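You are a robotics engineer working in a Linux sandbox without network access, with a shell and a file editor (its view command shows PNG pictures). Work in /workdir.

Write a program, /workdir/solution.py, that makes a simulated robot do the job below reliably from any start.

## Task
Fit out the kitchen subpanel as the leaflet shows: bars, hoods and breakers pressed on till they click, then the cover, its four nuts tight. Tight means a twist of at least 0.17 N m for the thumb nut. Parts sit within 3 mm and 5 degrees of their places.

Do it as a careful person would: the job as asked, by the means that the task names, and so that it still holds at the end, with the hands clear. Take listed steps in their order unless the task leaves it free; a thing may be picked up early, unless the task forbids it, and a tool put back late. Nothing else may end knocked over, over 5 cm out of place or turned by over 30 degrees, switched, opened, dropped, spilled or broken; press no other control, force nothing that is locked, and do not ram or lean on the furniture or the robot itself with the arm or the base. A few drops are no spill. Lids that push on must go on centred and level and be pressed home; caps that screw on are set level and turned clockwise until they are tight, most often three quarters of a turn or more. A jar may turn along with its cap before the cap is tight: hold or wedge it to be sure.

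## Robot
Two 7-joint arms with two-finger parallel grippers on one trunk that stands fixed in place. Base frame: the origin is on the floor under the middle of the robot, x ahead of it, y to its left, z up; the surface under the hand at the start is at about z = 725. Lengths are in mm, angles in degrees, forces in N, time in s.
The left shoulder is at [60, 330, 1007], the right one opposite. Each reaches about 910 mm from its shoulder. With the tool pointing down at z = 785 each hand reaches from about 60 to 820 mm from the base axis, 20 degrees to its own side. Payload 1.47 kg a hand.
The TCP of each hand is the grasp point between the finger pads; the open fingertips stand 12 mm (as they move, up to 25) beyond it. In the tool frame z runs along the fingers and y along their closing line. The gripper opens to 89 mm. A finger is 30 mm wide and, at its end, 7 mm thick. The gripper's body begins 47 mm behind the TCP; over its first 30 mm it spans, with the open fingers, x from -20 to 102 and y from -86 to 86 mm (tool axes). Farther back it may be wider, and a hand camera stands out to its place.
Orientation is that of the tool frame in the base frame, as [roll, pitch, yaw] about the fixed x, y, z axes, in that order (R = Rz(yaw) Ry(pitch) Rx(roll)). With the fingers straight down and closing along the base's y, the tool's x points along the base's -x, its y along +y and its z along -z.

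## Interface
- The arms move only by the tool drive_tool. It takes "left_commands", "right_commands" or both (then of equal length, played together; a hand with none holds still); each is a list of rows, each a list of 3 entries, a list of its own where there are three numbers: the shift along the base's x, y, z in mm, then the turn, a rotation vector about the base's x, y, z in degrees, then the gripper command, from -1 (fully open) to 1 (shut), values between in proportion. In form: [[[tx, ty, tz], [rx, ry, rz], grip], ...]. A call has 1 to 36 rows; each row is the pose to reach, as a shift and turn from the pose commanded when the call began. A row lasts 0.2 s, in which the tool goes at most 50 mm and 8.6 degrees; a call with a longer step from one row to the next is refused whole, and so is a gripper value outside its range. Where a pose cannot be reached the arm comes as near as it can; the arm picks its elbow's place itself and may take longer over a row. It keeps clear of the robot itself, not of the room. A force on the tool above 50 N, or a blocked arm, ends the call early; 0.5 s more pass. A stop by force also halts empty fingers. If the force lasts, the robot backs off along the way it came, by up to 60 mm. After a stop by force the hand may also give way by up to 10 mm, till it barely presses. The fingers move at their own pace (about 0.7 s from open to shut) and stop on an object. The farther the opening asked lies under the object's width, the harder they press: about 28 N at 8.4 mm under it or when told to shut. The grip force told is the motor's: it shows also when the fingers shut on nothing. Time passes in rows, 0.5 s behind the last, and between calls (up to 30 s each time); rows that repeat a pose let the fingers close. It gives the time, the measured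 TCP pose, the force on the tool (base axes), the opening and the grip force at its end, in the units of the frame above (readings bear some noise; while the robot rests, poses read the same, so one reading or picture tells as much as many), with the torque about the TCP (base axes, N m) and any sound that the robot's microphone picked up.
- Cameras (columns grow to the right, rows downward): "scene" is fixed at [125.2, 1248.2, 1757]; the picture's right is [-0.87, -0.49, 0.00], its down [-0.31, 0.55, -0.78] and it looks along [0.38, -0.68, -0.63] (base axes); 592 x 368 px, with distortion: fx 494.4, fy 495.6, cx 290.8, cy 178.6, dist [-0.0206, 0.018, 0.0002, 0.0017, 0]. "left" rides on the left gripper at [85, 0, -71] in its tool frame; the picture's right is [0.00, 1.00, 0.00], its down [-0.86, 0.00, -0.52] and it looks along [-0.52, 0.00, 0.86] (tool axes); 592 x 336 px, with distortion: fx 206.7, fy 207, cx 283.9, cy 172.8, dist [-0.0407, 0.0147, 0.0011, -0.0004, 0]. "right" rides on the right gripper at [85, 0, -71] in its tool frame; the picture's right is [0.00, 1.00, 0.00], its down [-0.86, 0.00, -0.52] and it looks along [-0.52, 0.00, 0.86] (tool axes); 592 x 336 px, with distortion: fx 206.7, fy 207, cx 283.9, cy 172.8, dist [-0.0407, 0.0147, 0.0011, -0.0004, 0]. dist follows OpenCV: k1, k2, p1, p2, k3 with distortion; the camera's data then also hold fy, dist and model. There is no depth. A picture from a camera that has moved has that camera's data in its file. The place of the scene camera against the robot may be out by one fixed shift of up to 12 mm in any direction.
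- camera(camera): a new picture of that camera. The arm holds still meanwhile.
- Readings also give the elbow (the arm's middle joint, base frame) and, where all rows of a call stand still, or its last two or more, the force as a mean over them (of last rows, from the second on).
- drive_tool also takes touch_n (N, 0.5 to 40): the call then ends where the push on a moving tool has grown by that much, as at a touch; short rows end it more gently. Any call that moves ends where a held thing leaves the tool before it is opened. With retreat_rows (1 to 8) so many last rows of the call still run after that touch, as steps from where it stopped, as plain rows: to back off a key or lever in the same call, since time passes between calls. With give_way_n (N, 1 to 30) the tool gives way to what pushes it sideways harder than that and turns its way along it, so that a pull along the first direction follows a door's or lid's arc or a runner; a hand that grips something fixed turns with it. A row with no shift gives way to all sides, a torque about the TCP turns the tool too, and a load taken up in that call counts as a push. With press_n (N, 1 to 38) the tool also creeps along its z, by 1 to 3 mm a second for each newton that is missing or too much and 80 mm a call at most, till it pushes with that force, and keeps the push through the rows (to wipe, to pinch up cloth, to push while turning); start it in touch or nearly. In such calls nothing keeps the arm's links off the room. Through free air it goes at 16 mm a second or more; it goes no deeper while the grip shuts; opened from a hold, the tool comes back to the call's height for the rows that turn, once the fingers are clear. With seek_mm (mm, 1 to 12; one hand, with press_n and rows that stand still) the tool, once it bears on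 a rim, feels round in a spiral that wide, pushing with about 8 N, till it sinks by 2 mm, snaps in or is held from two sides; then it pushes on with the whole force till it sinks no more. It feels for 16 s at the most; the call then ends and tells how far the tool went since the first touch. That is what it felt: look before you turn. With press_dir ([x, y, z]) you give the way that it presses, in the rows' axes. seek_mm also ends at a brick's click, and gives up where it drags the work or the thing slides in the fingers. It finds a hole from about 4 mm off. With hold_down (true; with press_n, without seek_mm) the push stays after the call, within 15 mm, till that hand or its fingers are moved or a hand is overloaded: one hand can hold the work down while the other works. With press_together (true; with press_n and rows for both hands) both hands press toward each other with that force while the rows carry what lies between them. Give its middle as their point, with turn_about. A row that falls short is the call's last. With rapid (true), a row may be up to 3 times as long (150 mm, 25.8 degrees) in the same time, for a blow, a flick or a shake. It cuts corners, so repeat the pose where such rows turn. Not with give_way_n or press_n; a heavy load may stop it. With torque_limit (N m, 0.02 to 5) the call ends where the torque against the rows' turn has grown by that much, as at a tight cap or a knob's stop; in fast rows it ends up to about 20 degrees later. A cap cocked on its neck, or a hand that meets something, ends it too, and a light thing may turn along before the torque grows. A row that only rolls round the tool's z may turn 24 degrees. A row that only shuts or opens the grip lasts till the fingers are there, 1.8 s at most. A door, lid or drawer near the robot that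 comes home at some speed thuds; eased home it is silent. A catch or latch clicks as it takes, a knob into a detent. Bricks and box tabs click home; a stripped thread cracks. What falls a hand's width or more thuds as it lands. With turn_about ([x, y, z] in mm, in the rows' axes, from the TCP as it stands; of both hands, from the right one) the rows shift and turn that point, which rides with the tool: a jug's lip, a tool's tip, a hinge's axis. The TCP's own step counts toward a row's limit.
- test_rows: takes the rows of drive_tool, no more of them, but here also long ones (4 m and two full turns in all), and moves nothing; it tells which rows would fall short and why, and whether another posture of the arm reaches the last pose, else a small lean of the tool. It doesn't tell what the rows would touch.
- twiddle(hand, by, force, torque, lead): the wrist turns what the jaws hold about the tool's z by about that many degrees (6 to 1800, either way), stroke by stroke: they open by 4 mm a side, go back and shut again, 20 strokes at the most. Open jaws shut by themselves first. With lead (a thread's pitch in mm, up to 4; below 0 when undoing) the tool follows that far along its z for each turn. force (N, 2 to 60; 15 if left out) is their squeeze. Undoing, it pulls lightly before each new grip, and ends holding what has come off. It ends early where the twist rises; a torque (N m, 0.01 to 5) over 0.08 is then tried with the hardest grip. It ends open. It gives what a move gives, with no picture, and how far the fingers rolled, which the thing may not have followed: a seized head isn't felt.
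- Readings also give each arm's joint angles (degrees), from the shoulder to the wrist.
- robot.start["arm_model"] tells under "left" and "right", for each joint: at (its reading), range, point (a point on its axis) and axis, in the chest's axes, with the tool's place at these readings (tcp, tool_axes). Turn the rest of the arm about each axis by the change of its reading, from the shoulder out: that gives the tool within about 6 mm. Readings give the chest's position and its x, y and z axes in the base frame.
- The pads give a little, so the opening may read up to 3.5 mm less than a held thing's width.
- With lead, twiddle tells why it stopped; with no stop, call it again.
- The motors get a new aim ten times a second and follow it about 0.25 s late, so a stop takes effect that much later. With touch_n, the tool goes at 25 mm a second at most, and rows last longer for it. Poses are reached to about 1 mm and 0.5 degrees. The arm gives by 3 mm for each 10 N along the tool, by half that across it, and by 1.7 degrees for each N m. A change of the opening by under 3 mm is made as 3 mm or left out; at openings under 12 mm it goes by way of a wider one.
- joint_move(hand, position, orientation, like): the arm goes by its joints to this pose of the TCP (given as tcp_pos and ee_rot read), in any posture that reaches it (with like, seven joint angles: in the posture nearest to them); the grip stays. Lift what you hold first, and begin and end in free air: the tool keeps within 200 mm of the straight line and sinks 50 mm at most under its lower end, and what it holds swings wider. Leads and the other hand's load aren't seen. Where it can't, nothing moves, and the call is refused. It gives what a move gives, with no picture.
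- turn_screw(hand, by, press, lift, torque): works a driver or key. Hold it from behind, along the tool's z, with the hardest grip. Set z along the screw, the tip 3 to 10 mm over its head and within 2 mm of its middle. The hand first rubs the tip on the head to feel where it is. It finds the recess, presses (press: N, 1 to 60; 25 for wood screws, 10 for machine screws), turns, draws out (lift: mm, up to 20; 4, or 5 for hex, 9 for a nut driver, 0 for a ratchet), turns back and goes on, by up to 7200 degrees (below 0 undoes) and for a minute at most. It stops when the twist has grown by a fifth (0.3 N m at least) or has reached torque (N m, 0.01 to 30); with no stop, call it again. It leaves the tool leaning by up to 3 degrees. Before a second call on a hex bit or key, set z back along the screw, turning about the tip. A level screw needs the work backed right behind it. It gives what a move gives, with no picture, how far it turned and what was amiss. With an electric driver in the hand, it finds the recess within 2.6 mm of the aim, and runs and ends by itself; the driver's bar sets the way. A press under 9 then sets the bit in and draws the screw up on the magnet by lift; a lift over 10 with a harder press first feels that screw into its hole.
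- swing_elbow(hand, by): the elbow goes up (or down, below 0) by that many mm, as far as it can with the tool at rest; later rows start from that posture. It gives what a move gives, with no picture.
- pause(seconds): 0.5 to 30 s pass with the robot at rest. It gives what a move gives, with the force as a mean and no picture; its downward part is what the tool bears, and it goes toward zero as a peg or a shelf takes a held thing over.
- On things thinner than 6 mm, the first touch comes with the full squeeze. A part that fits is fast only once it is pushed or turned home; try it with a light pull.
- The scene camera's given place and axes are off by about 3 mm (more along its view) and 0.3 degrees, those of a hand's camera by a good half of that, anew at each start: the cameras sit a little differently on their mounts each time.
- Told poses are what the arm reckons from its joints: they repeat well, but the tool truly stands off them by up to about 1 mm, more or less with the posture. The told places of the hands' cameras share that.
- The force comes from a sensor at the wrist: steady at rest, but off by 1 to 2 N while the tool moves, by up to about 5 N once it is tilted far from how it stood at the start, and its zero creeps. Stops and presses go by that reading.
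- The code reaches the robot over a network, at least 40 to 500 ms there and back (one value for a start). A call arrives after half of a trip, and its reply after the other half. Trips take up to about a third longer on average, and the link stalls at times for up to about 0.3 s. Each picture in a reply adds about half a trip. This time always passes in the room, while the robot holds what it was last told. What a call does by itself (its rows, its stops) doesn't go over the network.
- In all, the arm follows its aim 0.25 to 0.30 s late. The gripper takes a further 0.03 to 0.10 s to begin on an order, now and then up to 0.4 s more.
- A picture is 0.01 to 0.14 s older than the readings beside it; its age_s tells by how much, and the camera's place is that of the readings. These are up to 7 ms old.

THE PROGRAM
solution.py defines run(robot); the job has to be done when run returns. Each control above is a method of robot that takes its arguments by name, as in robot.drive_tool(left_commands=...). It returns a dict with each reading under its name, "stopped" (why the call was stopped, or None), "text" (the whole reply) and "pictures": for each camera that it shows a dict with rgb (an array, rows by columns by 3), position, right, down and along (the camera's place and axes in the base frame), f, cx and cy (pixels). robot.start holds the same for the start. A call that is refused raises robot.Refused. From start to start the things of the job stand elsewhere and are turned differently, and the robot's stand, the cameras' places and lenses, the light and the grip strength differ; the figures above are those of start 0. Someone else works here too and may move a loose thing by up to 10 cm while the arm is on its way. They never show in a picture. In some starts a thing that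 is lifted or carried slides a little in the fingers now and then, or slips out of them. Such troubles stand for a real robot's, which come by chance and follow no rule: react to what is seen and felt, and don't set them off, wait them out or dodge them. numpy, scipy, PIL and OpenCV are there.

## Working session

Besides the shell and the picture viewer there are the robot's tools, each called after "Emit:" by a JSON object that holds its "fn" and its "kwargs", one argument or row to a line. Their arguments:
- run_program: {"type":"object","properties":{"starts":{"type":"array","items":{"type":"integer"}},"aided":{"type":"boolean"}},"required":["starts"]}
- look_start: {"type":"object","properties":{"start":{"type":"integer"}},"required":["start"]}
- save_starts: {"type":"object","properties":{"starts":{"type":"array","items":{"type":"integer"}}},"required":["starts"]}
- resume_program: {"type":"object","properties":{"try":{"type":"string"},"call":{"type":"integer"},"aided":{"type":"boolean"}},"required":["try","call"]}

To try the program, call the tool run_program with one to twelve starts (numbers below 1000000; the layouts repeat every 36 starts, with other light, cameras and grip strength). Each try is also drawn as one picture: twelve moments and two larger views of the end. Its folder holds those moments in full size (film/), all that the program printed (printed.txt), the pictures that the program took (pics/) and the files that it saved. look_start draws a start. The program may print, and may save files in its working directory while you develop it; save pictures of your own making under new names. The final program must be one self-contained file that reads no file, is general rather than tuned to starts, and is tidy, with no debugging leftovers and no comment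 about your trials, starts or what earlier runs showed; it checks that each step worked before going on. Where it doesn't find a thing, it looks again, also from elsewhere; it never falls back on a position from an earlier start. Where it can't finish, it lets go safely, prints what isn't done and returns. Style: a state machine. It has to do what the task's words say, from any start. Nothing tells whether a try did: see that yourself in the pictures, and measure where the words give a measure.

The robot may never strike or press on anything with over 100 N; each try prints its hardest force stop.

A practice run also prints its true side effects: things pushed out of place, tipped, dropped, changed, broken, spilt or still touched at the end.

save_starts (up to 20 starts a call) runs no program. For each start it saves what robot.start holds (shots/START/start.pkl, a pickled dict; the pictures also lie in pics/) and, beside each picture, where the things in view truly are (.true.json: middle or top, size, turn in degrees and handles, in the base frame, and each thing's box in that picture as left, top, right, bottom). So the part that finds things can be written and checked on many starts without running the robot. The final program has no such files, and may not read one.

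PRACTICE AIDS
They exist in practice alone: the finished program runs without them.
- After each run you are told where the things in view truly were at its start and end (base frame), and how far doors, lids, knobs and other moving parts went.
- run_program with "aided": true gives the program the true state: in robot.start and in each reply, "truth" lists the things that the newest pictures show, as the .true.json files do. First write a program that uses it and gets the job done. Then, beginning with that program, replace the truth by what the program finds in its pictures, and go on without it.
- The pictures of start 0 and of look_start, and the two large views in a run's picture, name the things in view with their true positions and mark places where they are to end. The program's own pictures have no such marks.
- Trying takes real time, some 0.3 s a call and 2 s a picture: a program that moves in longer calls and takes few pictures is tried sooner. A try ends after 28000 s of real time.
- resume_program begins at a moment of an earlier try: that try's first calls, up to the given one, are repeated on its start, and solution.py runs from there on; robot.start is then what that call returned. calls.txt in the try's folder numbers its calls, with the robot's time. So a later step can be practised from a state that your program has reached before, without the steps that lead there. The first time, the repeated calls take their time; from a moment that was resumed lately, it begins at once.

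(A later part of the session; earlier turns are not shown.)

```bash
cd /workdir && cat src/p5.py
```

```text
# ---------------------------------------------------------------- planning

EASY_REACH = 697
DROP = 11.5


@dataclass
class Plan:
    """A hand takes a thing by a grasp and brings it to a goal, perhaps by way of the other hand."""
    cost: float
    thing: Thing
    hand: Hand
    pose: np.ndarray
    grasp: Grasp
    goal: np.ndarray
    seat: tuple = None
    site: np.ndarray = None
    second: Grasp = None

    def tool_poses(self):
        """The poses that each hand has to reach."""
        if self.site is None:
            return {self.hand: [self.pose @ self.grasp.pose, self.goal @ self.grasp.pose]}
        taking = self.site @ self.second.pose
        return {self.hand: [self.pose @ self.grasp.pose, self.site @ self.grasp.pose],
                self.hand.other: [backed(taking, 130), taking, self.goal @ self.second.pose]}


def grasps_of(thing):
    """The ways to hold a thing. A stray part is pinched from above as it lies, if need be with less play."""
    shape, grasps = thing.shape, []
    if not thing.astray or shape is COVER:
        return shape.grasps
    leans = frame(grid(steps(30, 15), steps(45, 15), [0]))
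    tools = inverse(thing.pose) @ (upright_tool(thing.middle, np.arange(0, 360, 15))[:, None] @ leans).reshape(-1, 4, 4)
    x, y, z = np.moveaxis((shape.skin[0] - shape.middle) @ tools[:, :3, :3], -1, 0)
    _, across, along = np.moveaxis(shape.skin[1] @ tools[:, :3, :3], -1, 0)
    faces = [ramp(side * across, 0.5, 1) * ramp(np.abs(along), 0.6, 0.1) for side in (-1, 1)]
    for offset, depth in itertools.product(steps(shape.radius + 5, 7), (6, 10, 15, 22)):
        strip = np.abs(x - offset) < 14
        tip = np.where(strip, z, 1e3).min(1) + depth
        pinched = strip & (z < tip[:, None])
        low, high = np.where(pinched, y, 1e3).min(1), np.where(pinched, y, -1e3).max(1)
        area = shape.step ** 2 * np.minimum(*[(pinched * face * (np.abs(y - end[:, None]) < 5)).sum(1)
                                              for face, end in zip(faces, (low, high))])
        for k in np.flatnonzero((area > 25) & (high - low < FULLY_OPEN - 8)):
            width, middle = 2 * np.ceil((high - low)[k] / 2), (low + high)[k] / 2
            pose = tools[k] @ shift((offset, middle, tip[k] - fingertip(width)))
            cost = 300 / area[k] + np.hypot(offset, middle) / 15 + 30 / depth
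            grasps += [Grasp(pose, width, cost), Grasp(pose, width - PLAY / 2, cost + 5)]
    return grasps


class Planner:
    """Finds the easiest way to get a part to its seat, or else nearer to that.

    graze: by how much the hand may brush other things; lane: where nothing is to be put down.
    """

    SITES = frame(grid([-15, 0, 15], [-20, 0], [-30, 0, 30])[:, None], grid([520], [-220, -110, 0, 110], [870])).reshape(-1, 4, 4)

    def __init__(self, job, graze=0.0):
        self.job, self.hands, self.panel, self.graze = job, job.hands, job.panel, graze
        self.lane = Boxes()

    def obstacles(self, thing):
        return boxes_of(other for other in self.job.things if other is not thing)

    def crowding(self, tools, widths, obstacles):
        """A cost for the nearness of the open hand to the obstacles; infinite where it would hit them or the bench."""
        cost = np.full(len(tools), np.inf)
        for width in np.unique(widths):
            body = gripper(width, width + PLAY)
            index = np.flatnonzero((widths == width) & (body.lowest(tools) > BENCH + 2))
            gap = body.gap(tools[index], obstacles, 15, -self.graze) + self.graze
            cost[index] = np.where(gap > 1, 16 / (np.abs(gap) + 2) - 0.9, np.inf)
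        return cost

    def ratings(self, places, grasps, obstacles, lift=0.0):
        """Cost of holding a thing, as an array over the hands, its places and the grasps."""
        tools = places[:, None] @ np.array([grasp.pose for grasp in grasps])
        widths = np.broadcast_to([grasp.width for grasp in grasps], tools.shape[:2])
        cost = np.array([hand.strain(tools) for hand in self.hands]) + [grasp.cost for grasp in grasps]
        open_ones = np.isfinite(cost).any(0)
        near = self.crowding(tools[open_ones], widths[open_ones], obstacles)
        if lift:
            near = np.minimum(near, 8 + self.crowding(raised(tools[open_ones], lift), widths[open_ones], obstacles))
        cost[:, open_ones] += near
        for hand, tool in self.job.failures:
            alike = (norm(tools[..., :3, 3] - tool[:3, 3], axis=-1) < 15) & ((tools * tool)[..., :3, :3].sum((-1, -2)) > 2.9)
            cost[self.hands.index(hand)] += 4 * alike
        return cost

    def picks(self, thing):
        """The best pick of a thing by each hand and grasp: its cost, and the thing's pose among its like turns."""
        places = thing.pose @ thing.shape.turns[:1 if thing.astray else None]
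        grasps = grasps_of(thing)
        cost = self.ratings(places, grasps, self.obstacles(thing))
        cameras = (places[:, None] @ np.array([grasp.pose for grasp in grasps]) @ CAMERA)[..., :3]
        cost += 2 * ENCLOSURE.bounds.at(self.panel.pose).hide(thing.middle, cameras.reshape(-1, 3)).reshape(cost.shape[1:])
        return cost.min(1), places[cost.argmin(1)]

    def fittings(self, shape, seat):
        """The same for holding a part in its seat."""
        places = self.panel.pose @ shift(seat) @ shape.turns
        fits = np.array([grasp.fits for grasp in shape.grasps])
        grasps = [grasp for grasp in shape.grasps if grasp.fits]
        cost = np.full((2, len(places), len(fits)), np.inf)
        cost[..., fits] = self.ratings(places, grasps, boxes_of([self.panel, self.job.leaflet]), DROP * bool(shape.push))
        cost[..., fits] += [tilt_of(grasp.pose) / 10 for grasp in grasps]
        return cost.min(1), places[cost.argmin(1)]

    def first_in_reach(self, plans):
        for plan in sorted(plans, key=lambda plan: plan.cost)[:10]:
            short = [(hand, tools) for hand, tools in plan.tool_poses().items() if not hand.can_reach(*tools)]
            if not short:
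                return plan
        return None

    def next_move(self, steps_left):
        """A plan that gets a stray back onto the bench, the enclosure into reach, or a part toward its seat."""
        strays = [thing for thing in self.job.loose if thing.astray]
        later = [seat for step in steps_left for _, seat in step]
        seats = later if steps_left[0][0][0] is COVER else [seat for _, seat in steps_left[0]]
        self.lane, plan = self.swept(self.pull(later, later)[0]), None
        if strays:
            return self.set_aside(strays, self.hands)
        if self.shortfall(seats, np.zeros((1, 3)))[0] > 8:
            move, in_the_way = self.pull(seats, later)
            self.lane += self.swept(move)
            if move.any():
                plan = self.set_aside(in_the_way, self.hands) or self.wall_grip(move)
        for shape, seat in steps_left[0]:
            plan = plan or self.fit(shape, seat)
        return plan

    def fit(self, shape, seat):
        """A plan that fits one of the parts of this shape, or that prepares for it."""
        fit_cost, goals = self.fittings(shape, seat)
        things = [thing for thing in self.job.loose if thing.shape is shape and thing.pose is not None]
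        picks, plans = {thing: self.picks(thing) for thing in things}, []
        for thing, (cost, poses) in picks.items():
            total = cost + fit_cost
            for h, k in cheapest(total, 5):
                plans.append(Plan(total[h, k], thing, self.hands[h], poses[h, k], shape.grasps[k], goals[h, k], seat))
        if not (shape.small or shape.large) and min([plan.cost for plan in plans], default=np.inf) > fit_cost.min() + 8:
            for thing in sorted(things, key=lambda thing: picks[thing][0].min())[:2]:
                plans += self.hand_overs(thing, *picks[thing], fit_cost, goals, seat)
        takers = [hand for hand, cost in zip(self.hands, fit_cost.min(1)) if cost < fit_cost.min() + 4]
        return self.first_in_reach(plans) or self.set_aside(things, takers, True) or self.make_room(things, takers)

    def hand_overs(self, thing, pick_cost, poses, fit_cost, goals, seat):
        grasps, plans = thing.shape.grasps, []
        for h, giver in enumerate(self.hands):
            firsts = np.array([k for k, in cheapest(pick_cost[h], 80)], int)
            for j, in cheapest(fit_cost[1 - h], 24):
                second = grasps[j]
                for k, gap in list(zip(*self.compatible(grasps, firsts, second)))[:12]:
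                    sites = self.sites(thing.shape, giver, grasps[k], second)
                    cost = giver.strain(sites @ grasps[k].pose) + giver.other.strain(sites @ second.pose)
                    cost += 2 * (self.panel.shape.bounds.at(self.panel.pose).hide(1e4 * Z, sites[:, :3, 3] * (X + Y) + BENCH * Z))
                    total = pick_cost[h, k] + fit_cost[1 - h, j] + cost.min() / 2 + 20 / gap
                    if np.isfinite(total):
                        plans.append(Plan(total, thing, giver, poses[h, k], grasps[k], goals[1 - h, j], seat,
                                          sites[cost.argmin()], second))
        return plans

    @staticmethod
    def compatible(grasps, firsts, second):
        """Those of the first grasps that leave room for the second hand to come and the first to go, with their gaps."""
        taker = gripper(second.width, second.width + PLAY).at(second.pose)
        poses, gaps = np.array([grasp.pose for grasp in grasps]), np.full(len(grasps), np.inf)
        widths = np.array([grasp.width for grasp in grasps])
        for coming, going in ((0, 0), (30, 0), (0, 30)):
            for width in np.unique(widths[firsts]):
                index = firsts[widths[firsts] == width]
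                tools = shift(coming * second.pose[:3, 2]) @ backed(poses[index], going)
                gaps[index] = np.minimum(gaps[index], gripper(width, width + PLAY).gap(tools, taker, 12))
            firsts = firsts[gaps[firsts] > 4]
        return firsts, gaps[firsts]

    def sites(self, shape, giver, first, second):
        """Poses of a part between the hands, with the two tools in a V."""
        own, other = first.pose[:3, 2], second.pose[:3, 2]
        up, left = -unit(own + other + 1e-3), unit(other - own + 1e-3) * giver.side
        return self.SITES @ inverse(from_axes(unit(np.cross(left, up)), up, shape.middle))

    def free_spots(self, thing):
        """Places on the bench with room for the thing, and a cost for each."""
        low, high = self.job.area
        radius = norm(np.sort(thing.shape.bounds.halves[0])[1:])
        spots = grid(*[np.arange(low[k] + radius + 10, high[k] - radius, 20) for k in (0, 1)], [BENCH + 5])
        post = Boxes(np.eye(4), (0, 0, 60))
        room = post.gap(shift(spots), self.obstacles(thing) + self.lane, radius + 60) - radius
        spots = spots[(room > 10) & ~self.job.taken(spots, radius)] * (X + Y)
        return spots, 60 / (post.gap(shift(spots + BENCH * Z), self.obstacles(thing), radius + 60) - radius + 1) - 1

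    def set_aside(self, things, takers, improve=False, held_by=None):
        """A plan that puts one of the things down elsewhere, as well placed as can be for a hand that fits it."""
        plans = []
        for thing in things:
            shape, obstacles = thing.shape, self.obstacles(thing)
            spots, spot_cost = self.free_spots(thing)
            spot_cost += norm(spots - thing.middle * (X + Y), axis=1) / 300
            places = shift(spots)[:, None, None] @ spin(np.arange(0, 360, 30))[:, None] @ thing.rests
            cost = self.prospect(shape, places, takers)
            if improve:
                cost[cost > self.prospect(shape, thing.pose, takers) - 0.5] = np.inf
            cost += spot_cost[:, None, None]
            grasps = [held_by.grasp] if held_by else grasps_of(thing)
            if not grasps:
                continue
            ends = thing.rests @ np.array([grasp.pose for grasp in grasps])[:, None]
            lowest = np.array([gripper(grasp.width, grasp.width + PLAY).lowest(end) for grasp, end in zip(grasps, ends)])
            falls = np.maximum(BENCH + 2.5 - lowest, 0)
            fall_cost = np.where((falls < 16) & (tilt_of(ends) < 62), falls, np.inf)
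            if held_by:
                picks = [(0, held_by, thing.pose, 0)]
            else:
                outlook = (cost.min((0, 1), initial=np.inf) + fall_cost + (tilt_of(ends) / 30) ** 2).min(1)
                pick_cost, poses = self.picks(thing)
                picks = [(pick_cost[h, k], self.hands[h], poses[h, k], k) for h, k in cheapest(pick_cost + outlook, 40)]
            for first, hand, pose, k in picks:
                grasp, usable = grasps[k], np.isfinite(fall_cost[k])
                goals = raised(places[:, :, usable], falls[k, usable]).reshape(-1, 4, 4)
                total = (cost + fall_cost[k])[:, :, usable].ravel() + hand.strain(goals @ grasp.pose) + first
                best = np.array(cheapest(total, 12), int).ravel()
                total = total[best] + self.crowding(goals[best] @ grasp.pose, np.full(len(best), grasp.width), obstacles)
                plans += [Plan(total[j], thing, hand, pose, grasp, goals[best[j]]) for j, in cheapest(total, 5 if held_by else 1)]
        return self.first_in_reach(plans)

    def prospect(self, shape, poses, takers):
        """A rough cost of fitting a part that lies in these poses: lying down, it goes by the other hand."""
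        middles, upright = poses[..., :2, :3] @ shape.middle + poses[..., :2, 3], poses[..., 2, 2]
        passed = (upright < 0.9) & (not shape.small)
        distance = np.min([np.where(passed, norm(middles - hand.other.shoulder[:2], axis=-1),
                                    norm(middles - hand.shoulder[:2], axis=-1)) for hand in takers], 0)
        height = poses[..., 2, :3] @ shape.middle + poses[..., 2, 3] - BENCH
        return np.maximum(distance - 600, 0) / 12 + (1 - upright) * (20 if shape.small else 3) + height / 15

    def drag(self, things):
        """A plan that drags one of the larger things under the shut fingertips, toward where it can be taken."""
        legs = np.array([0, 5, 10, 15, 20, 35, 55, 80, 105])
        ends = np.tile(grid(np.union1d(-legs, legs), np.union1d(-legs, legs), [0]), (2, 1))
        corners = ends * np.repeat([X, Y], len(ends) // 2, 0)
        paths = np.r_[np.linspace(0 * ends, corners, 6), np.linspace(corners, ends, 6)] @ self.panel.pose[:3, :3].T
        lengths, leans, plans = np.abs(ends).sum(1), frame(grid(steps(15, 15), steps(15, 15), [0])), []
        for thing in filter(lambda thing: 30 < thing.shape.radius < 100, things):
            obstacles, middles = self.obstacles(thing), (thing.middle + paths[-1])[:, :2]
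            gaps = thing.shape.boxes.gap(shift(paths + 3 * Z) @ thing.pose, obstacles, 1).reshape(paths.shape[:2])
            free = (gaps > gaps[0] - 1.5).all(0) & corners.any(1) & ((middles > self.job.area[0]) & (middles < self.job.area[1])).all(1)
            ways = np.array(cheapest(np.where(free, lengths, np.inf), 160), int).ravel()
            takings = grasps_of(thing)
            takings = takings[::2 * (len(takings) // 8000) + 1]
            outlook = [self.ratings(shift([end]) @ thing.pose, takings, obstacles).min() for end in paths[-1, ways]]
            outlook += lengths[ways] / 30 + 4 * (corners != ends).any(1)[ways]
            places, outlook = shift(paths[5, ways[np.argsort(outlook)[:12]]]) @ thing.pose, np.sort(outlook)[:12]
            top = np.append(thing.middle[:2], boxes_of([thing]).corners()[..., 2].max())
            grasps = [Grasp(inverse(thing.pose) @ backed(tool @ shift(off * X), fingertip(0)), 0.0, abs(off) / 4)
                      for turn in range(0, 360, 15) for tool in upright_tool(top, turn) @ leans for off in (0, -9, 9)]
            cost = self.ratings(np.concatenate([[thing.pose], (thing.pose + places) / 2, places]), grasps, obstacles)
            cost = cost[:, :1] + np.maximum(*np.split(cost[:, 1:], 2, 1)) + outlook[:, None]
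            plans += [Plan(cost[h, j, k], thing, self.hands[h], thing.pose, grasps[k], places[j]) for h, j, k in cheapest(cost, 5)]
        return self.first_in_reach(plans)

    def make_room(self, things, takers):
        """A plan that gets things out of a place where they can't be taken as needed, or that clears it."""
        neighbours = [other for other in self.job.loose if other not in things and other.pose is not None
                      and not other.shape.large and other.shape.boxes.gap(other.pose, boxes_of(things), 60)[0] < 50]
        self.lane += boxes_of(things).grown(50)
        return self.set_aside(things, takers) or self.set_aside(neighbours, self.hands)

    def shortfall(self, seats, moves):
        """How far the worst of the seats is out of easy reach after each move of the enclosure."""
        points = apply(self.panel.pose, seats)[:, :2] + moves[:, None, :2]
        return np.min([norm(points - hand.shoulder[:2], axis=2) for hand in self.hands], 0).max(1) - EASY_REACH

    def swept(self, move):
        return sum((ENCLOSURE.bounds.at(shift(move * part) @ self.panel.pose) for part in (0.15, 0.4, 0.7, 1)), Boxes())

    def hindrances(self, moves):
        """For each move of the enclosure: a cost, and which of the other things it would hit or box in."""
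        poses = shift(moves * np.linspace(0, 1, 6)[:, None, None]) @ self.panel.pose
        corners = ENCLOSURE.bounds.at(self.panel.pose).corners()[0, :, :2] + moves[:, None, :2]
        inside = ((corners > self.job.area[0] - 10) & (corners < self.job.area[1] + 10)).all((1, 2))
        cost, blocks = np.where(inside | ~moves.any(1), norm(moves, axis=1), np.inf), {}
        for thing in self.job.things:
            if thing is not self.panel and thing.pose is not None:
                gaps = ENCLOSURE.bounds.gap(poses, boxes_of([thing])).reshape(6, -1)
                room = 6 if thing.shape.large else 12 if thing.shape.small else 24
                blocks[thing] = gaps.min(0) < np.minimum(gaps[0] - 1, room)
                cost += blocks[thing] * (300 if thing.shape.large else 50)
        return cost, blocks

    def pull(self, seats, later):
        """The best move of the enclosure that brings the seats into reach, and the things in its way."""
        moves = grid(np.arange(-170, 1, 10), steps(80, 10), [0])
        cost, blocks = self.hindrances(moves)
        rest = self.shortfall(later, moves)
        best = (cost + 20 * np.maximum(self.shortfall(seats, moves), 0) + np.where(rest > 0, 30 + rest, 0)).argmin()
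        return moves[best], [thing for thing, block in blocks.items() if block[best] and not thing.shape.large]

    def shove(self, things):
        """A plan that moves the enclosure off one of the things, which lies too close to it."""
        moves = grid(steps(40, 10), steps(40, 10), [0])
        cost, _ = self.hindrances(moves)
        for thing in things:
            gaps = ENCLOSURE.bounds.gap(shift(moves) @ self.panel.pose, boxes_of([thing]), 30)
            total = np.where((gaps > 24) & (gaps > gaps[~moves.any(1)] + 8), cost, np.inf)
            if total.min() < 300:
                return self.wall_grip(moves[total.argmin()])
        return None

    def wall_grip(self, move):
        """A plan that holds the enclosure by a long wall for that move."""
        grasps = [Grasp(upright_tool((x, y, 47 + fingertip(3)), turn), 3.0, abs(x) / 30)
                  for x in steps(80, 20) for y in (-103.6, 103.6) for turn in (0, 180)]
        places = np.array([self.panel.pose, shift(move) @ self.panel.pose])
        cost = self.ratings(places, grasps, self.obstacles(self.panel)).sum(1)
        return self.first_in_reach([Plan(cost[h, k], self.panel, self.hands[h], places[0], grasps[k], places[1])
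                                    for h, k in cheapest(cost, 6)])


def cheapest(costs, count):
    """Indices of the lowest finite costs."""
    order = np.argsort(costs, axis=None)[:count]
    return list(zip(*np.unravel_index(order[np.isfinite(costs.ravel()[order])], costs.shape)))
```

```bash
cd /workdir && cat src/p6.py
```

```text
# ---------------------------------------------------------------- the job

VIEWPOINTS = [
    {"right": [(415, -330), (665, -330), (665, -80), (415, -80)],
     "left": [(415, 660), (665, 660), (665, 420), (665, 170), (415, 170), (415, 420)]},
    {"right": [(540, -420), (740, -200), (540, -200), (540, 40)], "left": [(540, 540), (740, 300), (540, 300)]},
]
TAKEN = (3, 0.5, 0.5, 0.2, 0.3, 0.2), grid(steps(5, 1), [0], [0], [0], [0], [0])
CARRIED = (0.6, 0.5, 4, 0.2, 1.5, 0.2), grid([0], [0], np.arange(-3, 13), [0], steps(9, 1.5), [0])
THREAD = 6
SEATED = 5
TWIST = 0.28
MOST_SETBACKS = 9
MOST_PLANS = 25


class Job:
    """The state machine: each state is a method that does its step and returns the next state."""

    def __init__(self, robot):
        self.refusal = robot.Refused
        readings = dict(robot.start)
        self.hands = [Hand(robot, name, readings) for name in HANDS]
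        self.hands[0].other, self.hands[1].other = reversed(self.hands)
        self.panel, self.leaflet = Thing(ENCLOSURE), Thing(LEAFLET)
        self.loose = [Thing(shape) for step in STEPS for shape, _ in step]
        self.steps = [list(step) for step in STEPS]
        self.area = self.plan = self.lost = None
        self.failures, self.blocked, self.snapped = [], [], []
        self.setbacks = self.plans = self.awaited = 0
        self.outdated = False

    def run(self):
        state = self.survey
        while state:
            state = self.step(state)

    def step(self, state):
        try:
            return state()
        except (Setback, self.refusal) as trouble:
            print(f"Setback in {state.__name__}: {trouble}")
            self.setbacks += 1
            if state in (self.give_up, self.finish):
                return None
            return self.recover if self.setbacks <= MOST_SETBACKS else self.give_up

    @property
    def things(self):
        return [self.panel, self.leaflet, *self.loose]

    @property
    def missing(self):
        return [thing for thing in self.things if thing.pose is None]

    @property
    def holder(self):
        return next((hand for hand in self.hands if hand.load), None)

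    @property
    def popped(self):
        """How many of the pressed-on parts are out of their catches, going by the clicks and pops that were heard."""
        return max(len(self.snapped) - sum(hand.clicks for hand in self.hands), 0)

    def taken(self, spots, radius):
        return (norm(spots[:, None, :2] - np.reshape(self.blocked, (-1, 2)), axis=2) < radius + 60).any(1)

    # ---- moving and looking

    def travel(self, hand, goal):
        obstacles = boxes_of([self.leaflet]) + hand.other.body.at(hand.other.pose)
        hand.follow(hand.route(hand.pose, goal, obstacles), 25 if hand.load else 40)
        if hand.load and not hand.holds(hand.grasp.width):
            raise Setback(f"the {hand.load.shape.name} slipped out")

    def park(self, hand):
        if norm(hand.pose[:3, 3] - hand.home[:3, 3]) > 20:
            self.travel(hand, hand.home)
        if (np.abs(hand.reading("joint angles")).take([0, 2]) > (100, 30)).any():
            hand.unwind()

    def hover(self, hand, tool):
        """Brings the hand over a pose, clear of everything on the bench."""
        self.park(hand.other)
        self.travel(hand, raised(tool, max(CARRY_HEIGHT - hand.body.lowest(tool), 0)))

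    def descend(self, hand, tool):
        """Lines the hand up over a pose and lowers it; gives the height left where something was in the way."""
        lined_up = raised(tool, max(hand.pose[2, 3] - tool[2, 3] - 3, 0))
        touched = hand.feel(lined_up, tool)
        return hand.pose[2, 3] - tool[2, 3] if touched else 0.0

    def rise(self, hand):
        height = CARRY_HEIGHT - hand.body.lowest(hand.pose)
        if height > 1:
            hand.move(raised(hand.pose, height))

    def relocate(self, thing, view):
        """Refines the pose of a thing on the bench; tells whether the view shows it about where it was."""
        others = [other for other in self.things if other is not thing]
        tries = level_moves(5, 1, steps(2, 1) * np.degrees(1.5 / thing.shape.radius))
        pose, met = align(thing.shape, thing.pose, [view], boxes_of(others, "cores"), LYING, tries=tries)
        matcher = Matcher([view], boxes_of(others))
        gain, seen, _ = matcher.score(thing.shape, pose[None], [view])[:, 0]
        if met < 0.3 or gain < -0.1 * seen:
            return False
        thing.pose = matcher.right_way_round(thing.shape, thing.shape.settled(pose), [view], 100)
        return True

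    def measure_grasp(self, hand, view, freedom):
        """Measures how the load sits in the fingers: off their middle when just taken, or slid down when carried."""
        part, tool = hand.load, hand.pose
        blockers = boxes_of([self.panel], "cores") if freedom is TAKEN else Boxes()
        if blockers.hide(view.eye, apply(part.pose, part.shape.edges[0])).mean() > 0.5:
            return False
        pose, met = align(part.shape, part.pose, [view], blockers, freedom[0], tool[:3, :3], freedom[1])
        turned = not np.allclose(Matcher([view], blockers).right_way_round(part.shape, pose, [view], 200), pose)
        if turned or met < (0.5 if part.shape is NUT else 0.25):
            return False
        hand.hold(part, replace(hand.grasp, pose=inverse(pose) @ tool))
        return True

    def check_grasp(self, hand, view):
        if not self.measure_grasp(hand, view, CARRIED):
            raise Setback(f"the {hand.load.shape.name} doesn't sit in the fingers as it should")

    def check_panel(self, view):
        if not self.relocate(self.panel, view):
            raise Setback("the enclosure is not where it was")

    def look_over_bench(self, viewpoints):
        views = []
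        for hand in self.hands[::-1]:
            self.park(hand.other)
            hand.aim_fingers(FULLY_OPEN)
            shots = []
            for x, y in viewpoints[hand.name]:
                self.travel(hand, upright_tool((x, y, 945), 0, 31))
                shots.append(hand.shoot())
            if hand.wood is None:
                hand.offset = np.median([OpenFingers.camera_offset(picture, tool) for picture, tool, _ in shots], 0)
                hand.wood = np.median([np.log(rgb[0] / rgb[2]) for rgb in (hand.view(*shot).bench + 5 for shot in shots)])
            views += [hand.view(*shot) for shot in shots]
        return views

    def look_closely(self, place):
        """Views from six points over a place."""
        views = []
        eyes = apply(place, [(-100, -45, 0), (0, -45, 0), (100, -45, 0), (100, 45, 0), (0, 45, 0), (-100, 45, 0)])
        hand = min(self.hands, key=lambda hand: norm(eyes - hand.shoulder, axis=1).max())
        self.park(hand.other)
        hand.aim_fingers(FULLY_OPEN)
        for eye in eyes:
            outward = (eye - hand.shoulder) * (X + Y)
            at = hand.shoulder * (X + Y) + unit(outward) * np.clip(norm(outward) - 50, 340, EASY_REACH - 15) + 885 * Z
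            self.travel(hand, upright_tool(at, heading(outward), 8))
            views.append(hand.look())
        return views

    def fingertips_on(self, shape, seat, side):
        """The tool's pose with its fingertips on a part in its seat."""
        top, opening = shape.push
        return self.panel.pose @ shift(seat) @ upright_tool((0, 0, top + fingertip(opening)), side)

    def press_home(self, hand, tool, clicks):
        """Presses with the fingertips, unless the part stands proud of its seat; tells whether it did."""
        hand.feel(raised(tool, 25), raised(tool, -3))
        while hand.pose[2, 3] > tool[2, 3] + SEATED:
            if not hand.sinks(8):
                return False
        hand.press(47, clicks)
        return True

    def ways_on(self):
        """Plans for the next move, from the most careful on. A part that can't be taken as usual counts as astray."""
        for graze in (0, 2):
            yield Planner(self, graze).next_move(self.steps)
        wanted = [thing for thing in self.loose if thing.pose is not None and thing.shape in dict(self.steps[0])]
        stuck = [thing for thing in self.loose if thing.astray] or wanted
        for thing in stuck:
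            thing.astray = True
        for graze in (2, 4):
            yield Planner(self, graze).next_move(self.steps)
        yield Planner(self).shove(stuck)
        for graze in (0, 4):
            yield Planner(self, graze).drag(stuck)

    # ---- states

    def survey(self):
        """Looks over the bench with both hands, and again from elsewhere while anything is missing."""
        views, last_pose = [], self.panel.pose
        for hand in self.hands:
            hand.unwind()
        for viewpoints in VIEWPOINTS:
            views += self.look_over_bench(viewpoints)
            for thing in self.things:
                thing.pose, thing.astray = None, False
            detect([self.panel], [], views)
            if self.panel.pose is None:
                self.panel.pose = last_pose
            detect(self.things[1:], [self.panel], views)
            if not self.missing:
                break
        if self.panel.pose is None or self.leaflet.pose is None:
            raise Setback("not found: " + ", ".join(thing.shape.name for thing in self.missing))
        if self.area is None:
            corners = boxes_of([self.panel, *self.loose]).corners().reshape(-1, 3)[:, :2]
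            self.area = np.array([corners.min(0), corners.max(0)])
        self.blocked, self.outdated = [], False
        return self.search if self.missing else self.choose

    def search(self):
        """Looks for a part that has fallen into the enclosure, or onto other things near where it was lost."""
        lost = self.lost or self.panel
        thing = max(self.missing, key=lambda thing: (thing.shape is lost.shape, thing.shape.radius))
        known = [other for other in self.things if other.pose is not None]
        best = 0.9 if thing.shape.colour == "grey" else 0.6
        for place in self.panel.pose, shift(lost.middle):
            backdrops = [Backdrop(view, known) for view in self.look_closely(place)]
            merit, pose = find_stray(thing.shape, backdrops, boxes_of(known))
            if merit > best:
                best, thing.pose, thing.astray = merit, pose, True
            if best > 1:
                break
        return self.choose

    def choose(self):
        """Plans the next move: a part toward its seat, or the enclosure into reach."""
        if not self.steps:
            return self.finish
        if self.outdated:
            return self.survey
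        for hand in self.hands:
            self.park(hand)
        if self.popped:
            return self.press_again
        self.plans += 1
        if self.plans > MOST_PLANS:
            return self.give_up
        self.plan = next(filter(None, self.ways_on()), None)
        if not self.plan:
            raise Setback(f"no way to go on with the {self.steps[0][0][0].name}")
        return self.fish if self.plan.thing.astray else self.pick

    def pick(self):
        plan = self.plan
        hand, thing, width = plan.hand, plan.thing, plan.grasp.width
        thing.pose = plan.pose
        if plan.seat:
            plan.goal = inverse(self.panel.pose) @ plan.goal
        if plan.seat and thing.shape is COVER:
            hand.aim_fingers(width + PLAY)
            self.hover(hand, self.panel.pose @ plan.goal @ plan.grasp.pose)
            self.check_panel(hand.look())
        hand.aim_fingers(width + PLAY if width else 0)
        self.hover(hand, thing.pose @ plan.grasp.pose)
        if not self.relocate(thing, hand.look()):
            raise Setback(f"the {thing.shape.name} is not where it was")
        if norm(thing.middle - apply(plan.pose, thing.shape.middle)) > 7 or thing.pose[:3, 1] @ plan.pose[:3, 1] < 0:
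            return self.choose
        tool = thing.pose @ plan.grasp.pose
        self.failures.append((hand, tool))
        if self.descend(hand, tool) > 3:
            raise Setback(f"something is in the way at the {thing.shape.name}")
        if not width:
            return self.drag
        hand.set_fingers(0)
        if not hand.holds(width):
            hand.set_fingers(width + PLAY)
            raise Setback(f"the fingers missed the {thing.shape.name}")
        self.failures.pop()
        hand.hold(thing, replace(plan.grasp, pose=plan.grasp.pose @ shift((inverse(tool) @ hand.pose)[:3, 3] * (X + Z))))
        if thing is self.panel:
            return self.pull
        self.measure_grasp(hand, hand.look(), TAKEN)
        return self.put_down if not plan.seat else self.insert if plan.site is None else self.hand_over

    def fish(self):
        """Takes a stray part as it comes between the fingers, and lifts it gently in case it is caught."""
        plan = self.plan
        hand, thing, width = plan.hand, plan.thing, plan.grasp.width
        tool, self.outdated = thing.pose @ plan.grasp.pose, True
        self.failures.append((hand, tool))
        hand.aim_fingers(width + PLAY if width else 0)
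        self.hover(hand, backed(tool, 70))
        touched = hand.feel(backed(tool, 70), tool)
        if norm(hand.pose[:3, 3] - tool[:3, 3]) > 12:
            hand.move(backed(tool, 70))
            raise Setback(f"something is in the way at the fallen {thing.shape.name}")
        if not width:
            return self.drag
        if touched:
            hand.bear(4, 3)
        hand.set_fingers(0)
        tool, opening = hand.pose, hand.reading("opening")
        hand.hold(thing, Grasp(inverse(thing.pose) @ tool, opening + 1))
        if opening < 6 or (hand.feel(raised(tool, 70), force=9) and hand.feel(backed(hand.pose, 70), force=9)):
            hand.feel(tool)
            hand.let_go(6)
            hand.move(backed(tool, 70))
            raise Setback(f"the fallen {thing.shape.name} doesn't come out")
        return self.put_down

    def drag(self):
        plan, hand = self.plan, self.plan.hand
        if not hand.feel(raised(hand.pose, -22)):
            raise Setback(f"the fingertips missed the {plan.thing.shape.name}")
        goal = shift((plan.goal - plan.pose)[:3, 3]) @ hand.pose
        hand.drive(subdivided([hand.pose, goal], 4), press_n=8, press_dir=[0, 0, -1])
        hand.move(backed(hand.pose, 40))
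        self.rise(hand)
        return self.survey

    def pull(self):
        hand = self.holder
        goal = shift((self.plan.goal - self.plan.pose)[:3, 3]) @ hand.pose
        hand.drive(subdivided([hand.pose, goal], 4.8), touch_n=30)
        hand.stay(4, give_way_n=1)
        hand.let_go()
        self.rise(hand)
        self.check_panel(hand.look())
        return self.choose

    def hand_over(self):
        plan, giver = self.plan, self.holder
        taker, part, width = giver.other, giver.load, plan.second.width
        self.travel(giver, plan.site @ giver.grasp.pose)
        self.check_grasp(giver, giver.look())
        taker.aim_fingers(width + PLAY)
        self.travel(taker, backed(part.pose @ plan.second.pose, 130))
        taker.move(backed(part.pose @ plan.second.pose, 60))
        try:
            tries = grid(steps(3, 1), steps(3, 1), steps(3, 1), [0], [0], [0])
            pose, met = align(part.shape, part.pose, [taker.look()], Boxes(), (2, 2, 2, 0.5, 1.5, 0.5), giver.pose[:3, :3], tries)
            if met < 0.25:
                raise Setback(f"the {part.shape.name} is not seen in the other hand")
            tool = pose @ plan.second.pose
            if taker.feel(backed(tool, 52), tool):
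                raise Setback("the hands touched")
            taker.set_fingers(0)
            if not taker.holds(width):
                raise Setback(f"the fingers missed the {part.shape.name}")
        except Setback:
            taker.set_fingers(width + PLAY)
            taker.move(backed(taker.pose, 70))
            raise
        giver.let_go()
        taker.hold(part, plan.second)
        self.measure_grasp(taker, taker.look(), TAKEN)
        giver.move(backed(giver.pose, 110))
        return self.insert

    def put_down(self):
        hand = self.holder
        part, goal = hand.load, self.plan.goal
        self.hover(hand, goal @ hand.grasp.pose)
        seen = not part.astray and self.measure_grasp(hand, hand.look(), CARRIED)
        if self.descend(hand, raised(goal @ hand.grasp.pose, -8 if seen else -25)) > 18 and seen:
            self.blocked.append(part.middle[:2])
            raise Setback(f"something lies where the {part.shape.name} was to go")
        hand.let_go()
        part.pose = part.shape.settled(part.pose)
        self.outdated |= not (seen and np.allclose(goal[2], self.plan.pose[2], atol=0.5))
        self.rise(hand)
        return self.choose

    def insert(self):
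        """Lowers the held part into its seat, feeling round for it where it catches."""
        hand, goal = self.holder, self.plan.goal
        part = hand.load
        heights = np.arange(4, 90, 2)
        near = part.shape.boxes.gap(raised(goal, heights), self.panel.shape.boxes, 4) < 3.5
        entry = heights[near].max(initial=4) + 4
        crowded = gripper(hand.grasp.width).gap(goal @ hand.grasp.pose, self.panel.shape.boxes)[0] < 0.5
        end, slack = (THREAD, 3.3) if part.shape is NUT else (DROP * crowded, SEATED)

        def tool(height):
            return raised(self.panel.pose @ goal @ hand.grasp.pose, height)

        def height():
            return (inverse(self.panel.pose) @ part.pose)[2, 3] - goal[2, 3]

        def seated():
            return height() < end + slack and part.pose[2, 2] > np.cos(np.radians(6))

        def sight():
            view = hand.look()
            self.check_grasp(hand, view)
            if part.shape is not COVER:
                self.check_panel(view)

        self.hover(hand, tool(0))
        self.awaited = hand.clicks + 1
        sight()
        if self.descend(hand, tool(entry)):
            raise Setback(f"something is in the way of the {part.shape.name}")
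        for _ in range(5):
            sight()
            self.descend(hand, tool(end if crowded else end - 2.5))
            while not seated() and hand.sinks(6):
                pass
            if not seated() and not crowded:
                hand.bear(10, seek_mm=4)
                if part.shape is NUT:
                    self.check_grasp(hand, hand.look())
            if seated():
                return self.screw if part.shape is NUT else self.lay if part.shape is COVER else self.push if crowded else self.press
            hand.move(raised(hand.pose, entry - height()))
        raise Setback(f"the {part.shape.name} doesn't go into its seat")

    def press(self):
        hand = self.holder
        hand.press(38, self.awaited)
        return self.push if hand.clicks < self.awaited else self.leave

    def push(self):
        """Presses the part home with the fingertips."""
        hand, shape = self.holder, self.holder.load.shape
        turn = heading((inverse(self.panel.pose) @ hand.pose)[:3, 0])
        tool = self.fingertips_on(shape, self.plan.seat, 90 * round(turn / 90))
        hand.let_go(10)
        hand.move(raised(hand.pose, 25))
        hand.aim_fingers(shape.push[1])
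        hand.move(raised(tool, 28))
        if not self.press_home(hand, tool, self.awaited):
            raise Setback(f"the {shape.name} doesn't go into its seat")
        return self.leave

    def press_again(self):
        """Presses the fitted parts once more, the latest first, until the one that popped out has clicked."""
        for shape, seat in self.snapped[::-1]:
            if self.popped:
                hand, side = min(itertools.product(self.hands, (0, 180)),
                                 key=lambda way: way[0].strain(self.fingertips_on(shape, seat, way[1])))
                hand.aim_fingers(shape.push[1])
                self.hover(hand, raised(self.fingertips_on(shape, seat, side), 28))
                self.check_panel(hand.look())
                self.press_home(hand, self.fingertips_on(shape, seat, side), hand.clicks + 1)
                self.rise(hand)
        if self.popped:
            print("Not sure that every part has clicked home.")
            self.hands[0].clicks += self.popped
        return self.choose

    def lay(self):
        """Makes sure that the cover lies flat, with all four studs through it."""
        hand = self.holder
        hand.bear(8)
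        self.check_grasp(hand, hand.look())
        hand.ease()
        holes = np.c_[STUDS, np.zeros(4)]
        if (apply(hand.load.pose, holes) - apply(self.panel.pose @ self.plan.goal, holes))[:, 2].max() > 7:
            raise Setback("the cover hangs on a stud")
        if self.popped:
            raise Setback("a part popped out under the cover")
        return self.leave

    def screw(self):
        """Runs the nut down its stud until the twist tells that it is tight."""
        hand, turned, stopped = self.holder, 0, None
        at = apply(self.panel.pose, self.plan.seat) + (THREAD + 3.5 + fingertip(hand.grasp.width)) * Z
        hand.let_go()
        hand.move(upright_tool(at, heading(hand.pose[:3, 0])))
        for _ in range(4):
            if not stopped and turned < 540 * THREAD:
                reply = hand.call("twiddle", hand=hand.name, by=1800, lead=1.0, torque=TWIST)
                turned, stopped = turned + abs(reply["fingers rolled"]), reply["stopped"]
        hand.aim_fingers(hand.reading("opening"))
        if "torque" not in str(stopped) or turned < 180 * THREAD:
            raise Setback(f"the nut isn't tight after {turned:.0f} degrees: {stopped}")
        return self.leave

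    def leave(self):
        plan = self.plan
        hand = plan.hand if plan.site is None else plan.hand.other
        if hand.load:
            hand.let_go()
        self.rise(hand)
        self.loose.remove(plan.thing)
        self.panel.shape = self.panel.shape.joined(plan.thing.shape, plan.seat)
        self.steps[0].remove((plan.thing.shape, plan.seat))
        self.snapped = self.snapped + [(plan.thing.shape, plan.seat)] if plan.thing.shape.push else []
        self.steps = [step for step in self.steps if step]
        self.setbacks = self.plans = 0
        return self.choose

    def recover(self):
        """Withdraws the hands and puts down what they hold, so that the bench can be surveyed again."""
        self.outdated = True
        for hand in self.hands:
            if hand.load:
                hand.set_fingers(0)
                if hand.load is self.panel or hand.reading("opening") < 4:
                    self.lost = replace(hand.load)
                    hand.let_go()
                elif not hand.holds(hand.grasp.width):
                    hand.load.astray, hand.grasp = True, replace(hand.grasp, width=hand.reading("opening") + 1)
            self.rise(hand)
        hand = self.holder
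        if not hand:
            return self.survey
        self.park(hand.other)
        self.plan = Planner(self).set_aside([hand.load], self.hands, held_by=hand)
        if not self.plan:
            raise Setback(f"no place to put the {hand.load.shape.name} down")
        return self.put_down

    def give_up(self):
        print("Not done:", ", ".join(shape.name for step in self.steps for shape, _ in step))
        hand = self.holder
        if hand:
            hand.feel(raised(hand.pose, BENCH - 3 - hand.body.lowest(hand.pose)))
            hand.let_go()
        return self.finish

    def finish(self):
        for hand in self.hands:
            self.park(hand)
        if not self.steps:
            print("The subpanel is fitted out.")
        return None


def run(robot):
    Job(robot).run()
```

```bash
cd /workdir && sed -n 258,372p src/p3.py | head -120; cat dev/tail.py
```

```text
            pull = np.stack([((view.project(points + axis / 10) - pixels) * normals).sum(1) * 10 for axis in np.eye(3)], 1)
            jacobian = np.c_[pull @ axes, np.radians(np.cross(points - apply(start, model.middle), pull) @ axes)]
            rows.append(np.c_[jacobian, error, ramp(middle[peak], 1.5, 8) * (merit[peak] > 0)])
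        if not rows:
            return pose, 0.0
        rows, change, prior = np.concatenate(rows), np.zeros(6), 1 / np.square(spread)
        jacobian, error, trust = rows[:, :6], rows[:, 6], rows[:, 7]
        for _ in range(4):
            weights = trust / (1 + ((jacobian @ change - error) / (reach / 4)) ** 2) / 1.5
            change = np.linalg.solve(jacobian.T @ (jacobian * weights[:, None]) + np.diag(prior),
                                     jacobian.T @ (weights * error) - prior * move)
        move = move + change
        start = varied(pose, pivot, axes, move)
        share = np.mean((np.abs(jacobian @ change - error) < 0.7) * ramp(trust, 0, 0.3))
    return start, share


def detect(missing, known, views):
    """Gives a pose to those of the missing things that the views show beside the known ones."""
    large = sorted((thing for thing in missing if thing.shape.large), key=lambda thing: -thing.shape.match)
    for group in [[thing] for thing in large] + [[thing for thing in missing if thing not in large]]:
        for _ in range(5):
            wanted = [thing for thing in group if thing.pose is None]
            matcher, candidates = Matcher(views, boxes_of(known + missing)), []
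            for shape in dict.fromkeys(thing.shape for thing in wanted):
                alike = sum(thing.shape.colour == shape.colour for thing in wanted)
                found = [matcher.recognise(shape, spot) for spot in matcher.spots(shape, alike + 3)]
                candidates += [(merit, shape, pose) for merit, pose in found if merit]
            taken, waiting = [], set()
            for _, shape, pose in sorted(candidates, key=lambda entry: -entry[0]):
                open_ones = [thing for thing in wanted if thing.shape is shape and thing.pose is None]
                if not open_ones or shape in waiting:
                    continue
                gap = shape.boxes.gap(pose, boxes_of(taken))[0]
                if gap > 8 and shape.boxes.gap(pose, boxes_of(known + missing))[0] > -8:
                    open_ones[0].pose = pose
                    taken.append(open_ones[0])
                elif -12 < gap <= 8:
                    waiting.add(shape)
            if not taken:
                break


class Backdrop:
    """What a view shows beyond the known things: their depth, the colours they don't explain, and the edges."""

    def __init__(self, view, things):
        self.view = view
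        self.rays = grid(*map(np.arange, view.size[::-1]), [1])[:, [1, 0, 2]].reshape(*view.size[::-1], 3)
        self.rays = self.rays @ inverse(view.matrix[:, :3]).T
        self.depth = ((view.eye[2] - BENCH) / np.maximum(-self.rays[..., 2], 0.05)).astype(np.float32)
        tint = np.full(self.depth.shape, COLOURS.index("wood"))
        boxes = boxes_of(things)
        for pose, half, corners, colour in zip(boxes.poses, boxes.halves, boxes.corners(),
                                               [colour for thing in things for colour in thing.shape.tints]):
            pixels = np.clip(view.project(corners), 0, view.size).astype(int)
            window = tuple(slice(low, high + 1) for low, high in zip(pixels.min(0), pixels.max(0)))[::-1]
            start, rays = (view.eye - pose[:3, 3]) @ pose[:3, :3], self.rays[window] @ pose[:3, :3] + 1e-9
            enter, leave = (-start - half * np.sign(rays)) / rays, (-start + half * np.sign(rays)) / rays
            hit = (enter.max(2) < leave.min(2)) & (enter.max(2) < self.depth[window])
            self.depth[window][hit], tint[window][hit] = enter.max(2)[hit], colour
        self.depth *= view.free_of(Boxes())
        expected = [cv2.dilate((tint == k).astype(np.float32), np.ones((7, 7))) for k in range(len(COLOURS))]
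        explained = ramp((expected * (view.colours + 1)).max(0), 0.4, 1.2)
        xx, xy, yy, gain = np.moveaxis(view.slopes, -1, 0)
        strength = ramp(np.sqrt(xx + yy) * gain, 1.5, 6)
        self.colours = np.minimum(view.colours, np.maximum(view.colours, 0) * (1 - explained)).astype(np.float32)
        self.colours[COLOURS.index("black")] -= ramp(np.sqrt(xx + yy) * gain, 5, 10) / 2
        edges = np.stack([xx - yy, xy], -1) * (strength / (xx + yy + 1e-3))[..., None]
        self.edges = {blur: cv2.GaussianBlur(edges.astype(np.float32), (0, 0), blur) for blur in (3, 1.5, 0.5)}

    def project(self, poses, points):
        """Pixels of the points for each pose, and whether they lie in front of the known things."""
        u, v, depth = ((self.view.matrix @ poses).astype(np.float32) @ np.c_[points, np.ones(len(points))].T.astype(np.float32)).swapaxes(0, 1)
        pixels = np.stack([u, v], -1) / np.maximum(depth, 5)[..., None]
        return pixels, (depth > 5) & (cv2.remap(self.depth, pixels, None, cv2.INTER_NEAREST) > depth - 2)

    def merit(self, shape, poses, blur):
        """How much of the shape's colours and edges the view bears out in each pose."""
        points, normals, colours, areas = shape.skin
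        eyes = np.einsum("nji,nj->ni", poses[:, :3, :3], self.view.eye - poses[:, :3, 3])
        sides = ((eyes - shape.middle) @ Shape.DIRECTIONS.T).argmax(1)
        weights = np.maximum(unit(eyes - shape.middle) @ normals.T, 0) * areas[sides]
        pixels, seen = self.project(poses, points)
        pixels[..., 1] += colours * self.view.size[1]
        fits = (sample(self.colours.reshape(-1, self.view.size[0]), pixels) * seen * weights).sum(1) / weights.sum(1)
        points, directions = (part[::2] for part in shape.edges)
        pixels, seen = self.project(poses, points)
        x, y = np.moveaxis(self.project(poses, points + directions)[0] - pixels, -1, 0)
        found, shown = sample(self.edges[blur], pixels), shape.edges_seen[sides, ::2]
        met = (found[..., 0] * (y * y - x * x) - found[..., 1] * 2 * x * y) / (x * x + y * y + 0.05)
        return fits + 2 * (met * seen * shown).sum(1) / shown.sum(1)


def stray_spots(backdrops, colour, size):
    """Points over the bench at which several views show a patch of the colour that no known thing explains."""
    points, maps = [], [backdrop.colours[COLOURS.index(colour)] for backdrop in backdrops]
    for backdrop, fits in zip(backdrops, maps):
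        _, _, stats, centres = cv2.connectedComponentsWithStats(((fits > 0.3) & (backdrop.depth > 0)).astype(np.uint8))
        for u, v in centres[1:][stats[1:, cv2.CC_STAT_AREA] > 8].round().astype(int):
            ray, eye = backdrop.rays[v, u], backdrop.view.eye
            points.append(eye + np.outer((eye[2] - BENCH - np.arange(4, 130, 2)) / max(-ray[2], 0.3), ray))
    points = np.reshape(points, (-1, 3))
    points = points[((points[:, :2] > WORK_AREA[0]) & (points[:, :2] < WORK_AREA[1])).all(1)]
    votes = np.zeros(len(points))
    for backdrop, fits in zip(backdrops, maps) if len(points) else ():
        pixels, seen = backdrop.project(shift(points[:30000]), [0 * Z])
        near = ramp(norm(points - backdrop.view.eye, axis=1), 400, 200)
        votes += near * (sample(cv2.GaussianBlur(np.maximum(fits, -0.3), (0, 0), size / 3), pixels) * seen)[:, 0]
    spots = []
    while len(spots) < 3 and votes.max(initial=0) > 0.25:
        spots.append(points[votes.argmax()])
        votes[norm(points - spots[-1], axis=1) < max(2 * size, 25)] = 0
    return spots



# ================= development only
import pickle, sys, os, time, traceback
np.set_printoptions(precision=1, suppress=True, linewidth=200)
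LOG = None
def log(*a):
    print(*a, file=LOG or sys.stdout, flush=True)
class Proxy:
    def __init__(s, robot, n=0): s._r, s.n, s.start, s.Refused, s.last = robot, n, robot.start, robot.Refused, robot.start
    def __getattr__(s, name):
        def f(**kw):
            s.n += 1
            try: r = getattr(s._r, name)(**kw)
            except s.Refused as e: log(s.n, 'REFUSED', name, e); raise
            if name == 'test_rows':
                if 'every row' not in r['text']: log(s.n, 'test', r['text'][:260].replace('\n', ' | '))
                return r
            s.last = r
            if name == 'camera': return r
            h = kw.get('hand') or ('left' if 'left_commands' in kw else 'right'); rows = kw.get(h + '_commands', [])
            opt = {k: v for k, v in kw.items() if not k.endswith('commands') and k not in ('hand', 'press_dir', 'like', 'position', 'orientation')}
            extra = [l for l in r['text'].split('\n') if not l.startswith(('left', 'right', 'chest', 't:'))]
            log(f"{s.n} t{r['t']:.0f} {h[0]} {name[:5]}{len(rows)}", opt or '', np.array(r[h + '_tcp_pos']), 'F', np.array(r[h + '_contact_force']), 'T', r[h + '_ft_torque'], 'o', r[h + '_opening'], 'q', [int(q) for q in r[h + '_joint angles']], ' | '.join(extra))
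            return r
        return f
def _named(): return {k: v for k, v in globals().items() if isinstance(v, (type, Shape)) and (isinstance(v, Shape) or v.__module__ == Job.__module__)}
def dump(obj, path):
    ids = {id(v): k for k, v in _named().items()}
    class P(pickle.Pickler):
        def persistent_id(s, o): return 'ROBOT' if isinstance(o, Proxy) else 'REF' if isinstance(o, type) and o.__name__ == 'Refused' else ids.get(id(o))
    with open(path, 'wb') as f: P(f).dump(obj)
def load(path, robot=None):
    class U(pickle.Unpickler):
        def persistent_load(s, k): return robot if k == 'ROBOT' else getattr(robot, 'Refused', KeyError) if k == 'REF' else globals()[k]
    return U(open(path, 'rb')).load()
_align = align; STATE = {'n': 0, 'quiet': False, 'job': None}
TRUE = {'enclosure': 'subpanel enclosure', 'cover': 'panel cover', 'hood': 'lug hood', 'nut': 'thumb nut'}
def overlay(view, model, pose, blockers, Zm=2):
    im = cv2.resize((255 * (np.clip(view.rgb, 0, 255)[..., ::-1] / 255) ** .7).astype(np.uint8), None, fx=Zm, fy=Zm, interpolation=cv2.INTER_CUBIC)
    P = apply(pose, model.edges[0]); P = P[view.shows(P)]
    if len(P): P = P[~(blockers + view.hands + model.cores.at(pose)).hide(view.eye, P)]
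    for q in view.project(P): cv2.circle(im, tuple(np.round((q * Zm + (Zm - 1) / 2) * 16).astype(int)), 10, (0, 255, 0), -1, cv2.LINE_AA, 4)
    return im
def align(model, pose, views, blockers, spread, axes=np.eye(3), tries=None):
    new, met = _align(model, pose, views, blockers, spread, axes, tries)
    job = STATE['job']
    if job and tries is not None and isinstance(model, Shape) and len(views) == 1:
        robot = job.hands[0].robot; STATE['n'] += 1; c = apply(new, model.middle)
        th = [t for t in robot.last.get('truth') or [] if t['name'] == TRUE.get(model.name, model.name)]
        e = min([c - t['centre'] for t in th], key=norm) if th else ''
        name = f"a{robot.n:04d}_{model.name.split()[0]}"
        log('   align', name, f'met {met:.2f}', 'moved', (c - apply(pose, model.middle)) @ axes, turn_of(new @ inverse(pose)) @ axes, 'err', e if len(e) == 0 or model.name == 'enclosure' else e @ axes, f'yaw {heading(new[:3, 0]):.2f}', (lambda t: (t['yaw'], t['tilt']))(min(th, key=lambda t: norm(c - t['centre']))) if th else '')
        cv2.imwrite(name + '.jpg', overlay(views[0], model, new, blockers))
    return new, met
_find_stray = find_stray
def find_stray(shape, backdrops, obstacles):
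    merit, pose = _find_stray(shape, backdrops, obstacles); job = STATE['job']
    if job and pose is not None:
        c = apply(pose, shape.middle); robot = job.hands[0].robot
        th = [t for t in robot.last.get('truth') or [] if t['name'] == TRUE.get(shape.name, shape.name)]
        log('   stray', shape.name, f'merit {merit:.2f}', c, 'err', min([c - t['centre'] for t in th], key=norm) if th else '')
        v = min((b.view for b in backdrops), key=lambda v: norm(v.project(c) - (296, 130)))
        cv2.imwrite(f'f{robot.n:04d}_{shape.name.split()[0]}.jpg', overlay(v, shape, pose, Boxes()))
    return merit, pose
_shoot = Hand.shoot
def shoot(self):
    r = _shoot(self)
    if STATE['job']: dump(dict(shot=r, hand=self.name, offset=self.offset, wood=self.wood, truth=self.robot.last.get('truth'), things=[(t.shape.name, t.pose) for t in STATE['job'].things], steps=STATE['job'].steps), f's{self.robot.n:04d}.pkl')
    return r
Hand.shoot = shoot
def describe(p):
    d = lambda T: f"{T[:3, 3]} tilt {tilt_of(T):.0f}"
    s = f"PLAN {p.thing.shape.name} {p.hand.name} cost {p.cost:.1f} w{p.grasp.width:.0f} at {d(p.pose @ p.grasp.pose)} up {p.pose[2, :3]} -> "
    if p.site is not None: s += f"HO {p.site[:3, 3]} g2 {p.second.pose[:3, 3]} "
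    return s + f"{p.seat} {d(p.goal @ (p.second or p.grasp).pose)} up {p.goal[2, :3]}"
def run(robot):
    global LOG
    LOG = open('log.txt', 'w'); robot = Proxy(robot)
    if RESUME and robot.start.get('t', 0) > 1:
        robot.n = int(RESUME.split('j')[-1][:4]); job, name = load(RESUME, robot); state = getattr(job, name)
        job.hands[0].readings.update({k: v for k, v in robot.start.items()})
    else:
        job = Job(robot); state = job.survey
    STATE['job'] = job; t0 = time.time()
    import io, contextlib
    if 'experiment' in globals(): state = experiment(job, state)
    while state:
        if state.__name__ in STOP(job): break
        for k in ('pictures', 'truth', 'arm_model'): job.hands[0].readings.pop(k, None)
        job.panel.shape.__dict__.pop('skin', None) if job.panel.shape is not ENCLOSURE and False else None
        dump((job, state.__name__), f'j{robot.n:04d}_{state.__name__}.pkl')
        log(f'== {robot.n} {state.__name__} real {time.time() - t0:.0f} cpu {time.process_time():.0f}')
        out = io.StringIO()
        try:
            with contextlib.redirect_stdout(out): nxt = job.step(state)
        except Exception:
            log(traceback.format_exc()); print(traceback.format_exc()[-700:]); break
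        if out.getvalue(): log('!!', out.getvalue().strip()); print(robot.n, out.getvalue().strip()[:150])
        if state == job.choose and nxt in (job.pick, job.fish): log(describe(job.plan))
        if state == job.search: log('strays', [(t.shape.name, (inverse(job.panel.pose) @ t.pose @ shift(t.shape.middle))[:3, 3], t.middle, t.pose[2, :3]) for t in job.loose if t.astray], 'missing', len(job.missing))
        if state == job.survey: log([(t.shape.name[:8], None if t.pose is None else t.middle.round().tolist()) for t in job.things], [h.offset for h in job.hands])
        state = nxt
    print('left:', sum(map(len, job.steps)), 't', robot.last.get('t'), 'real', round(time.time() - t0))
```

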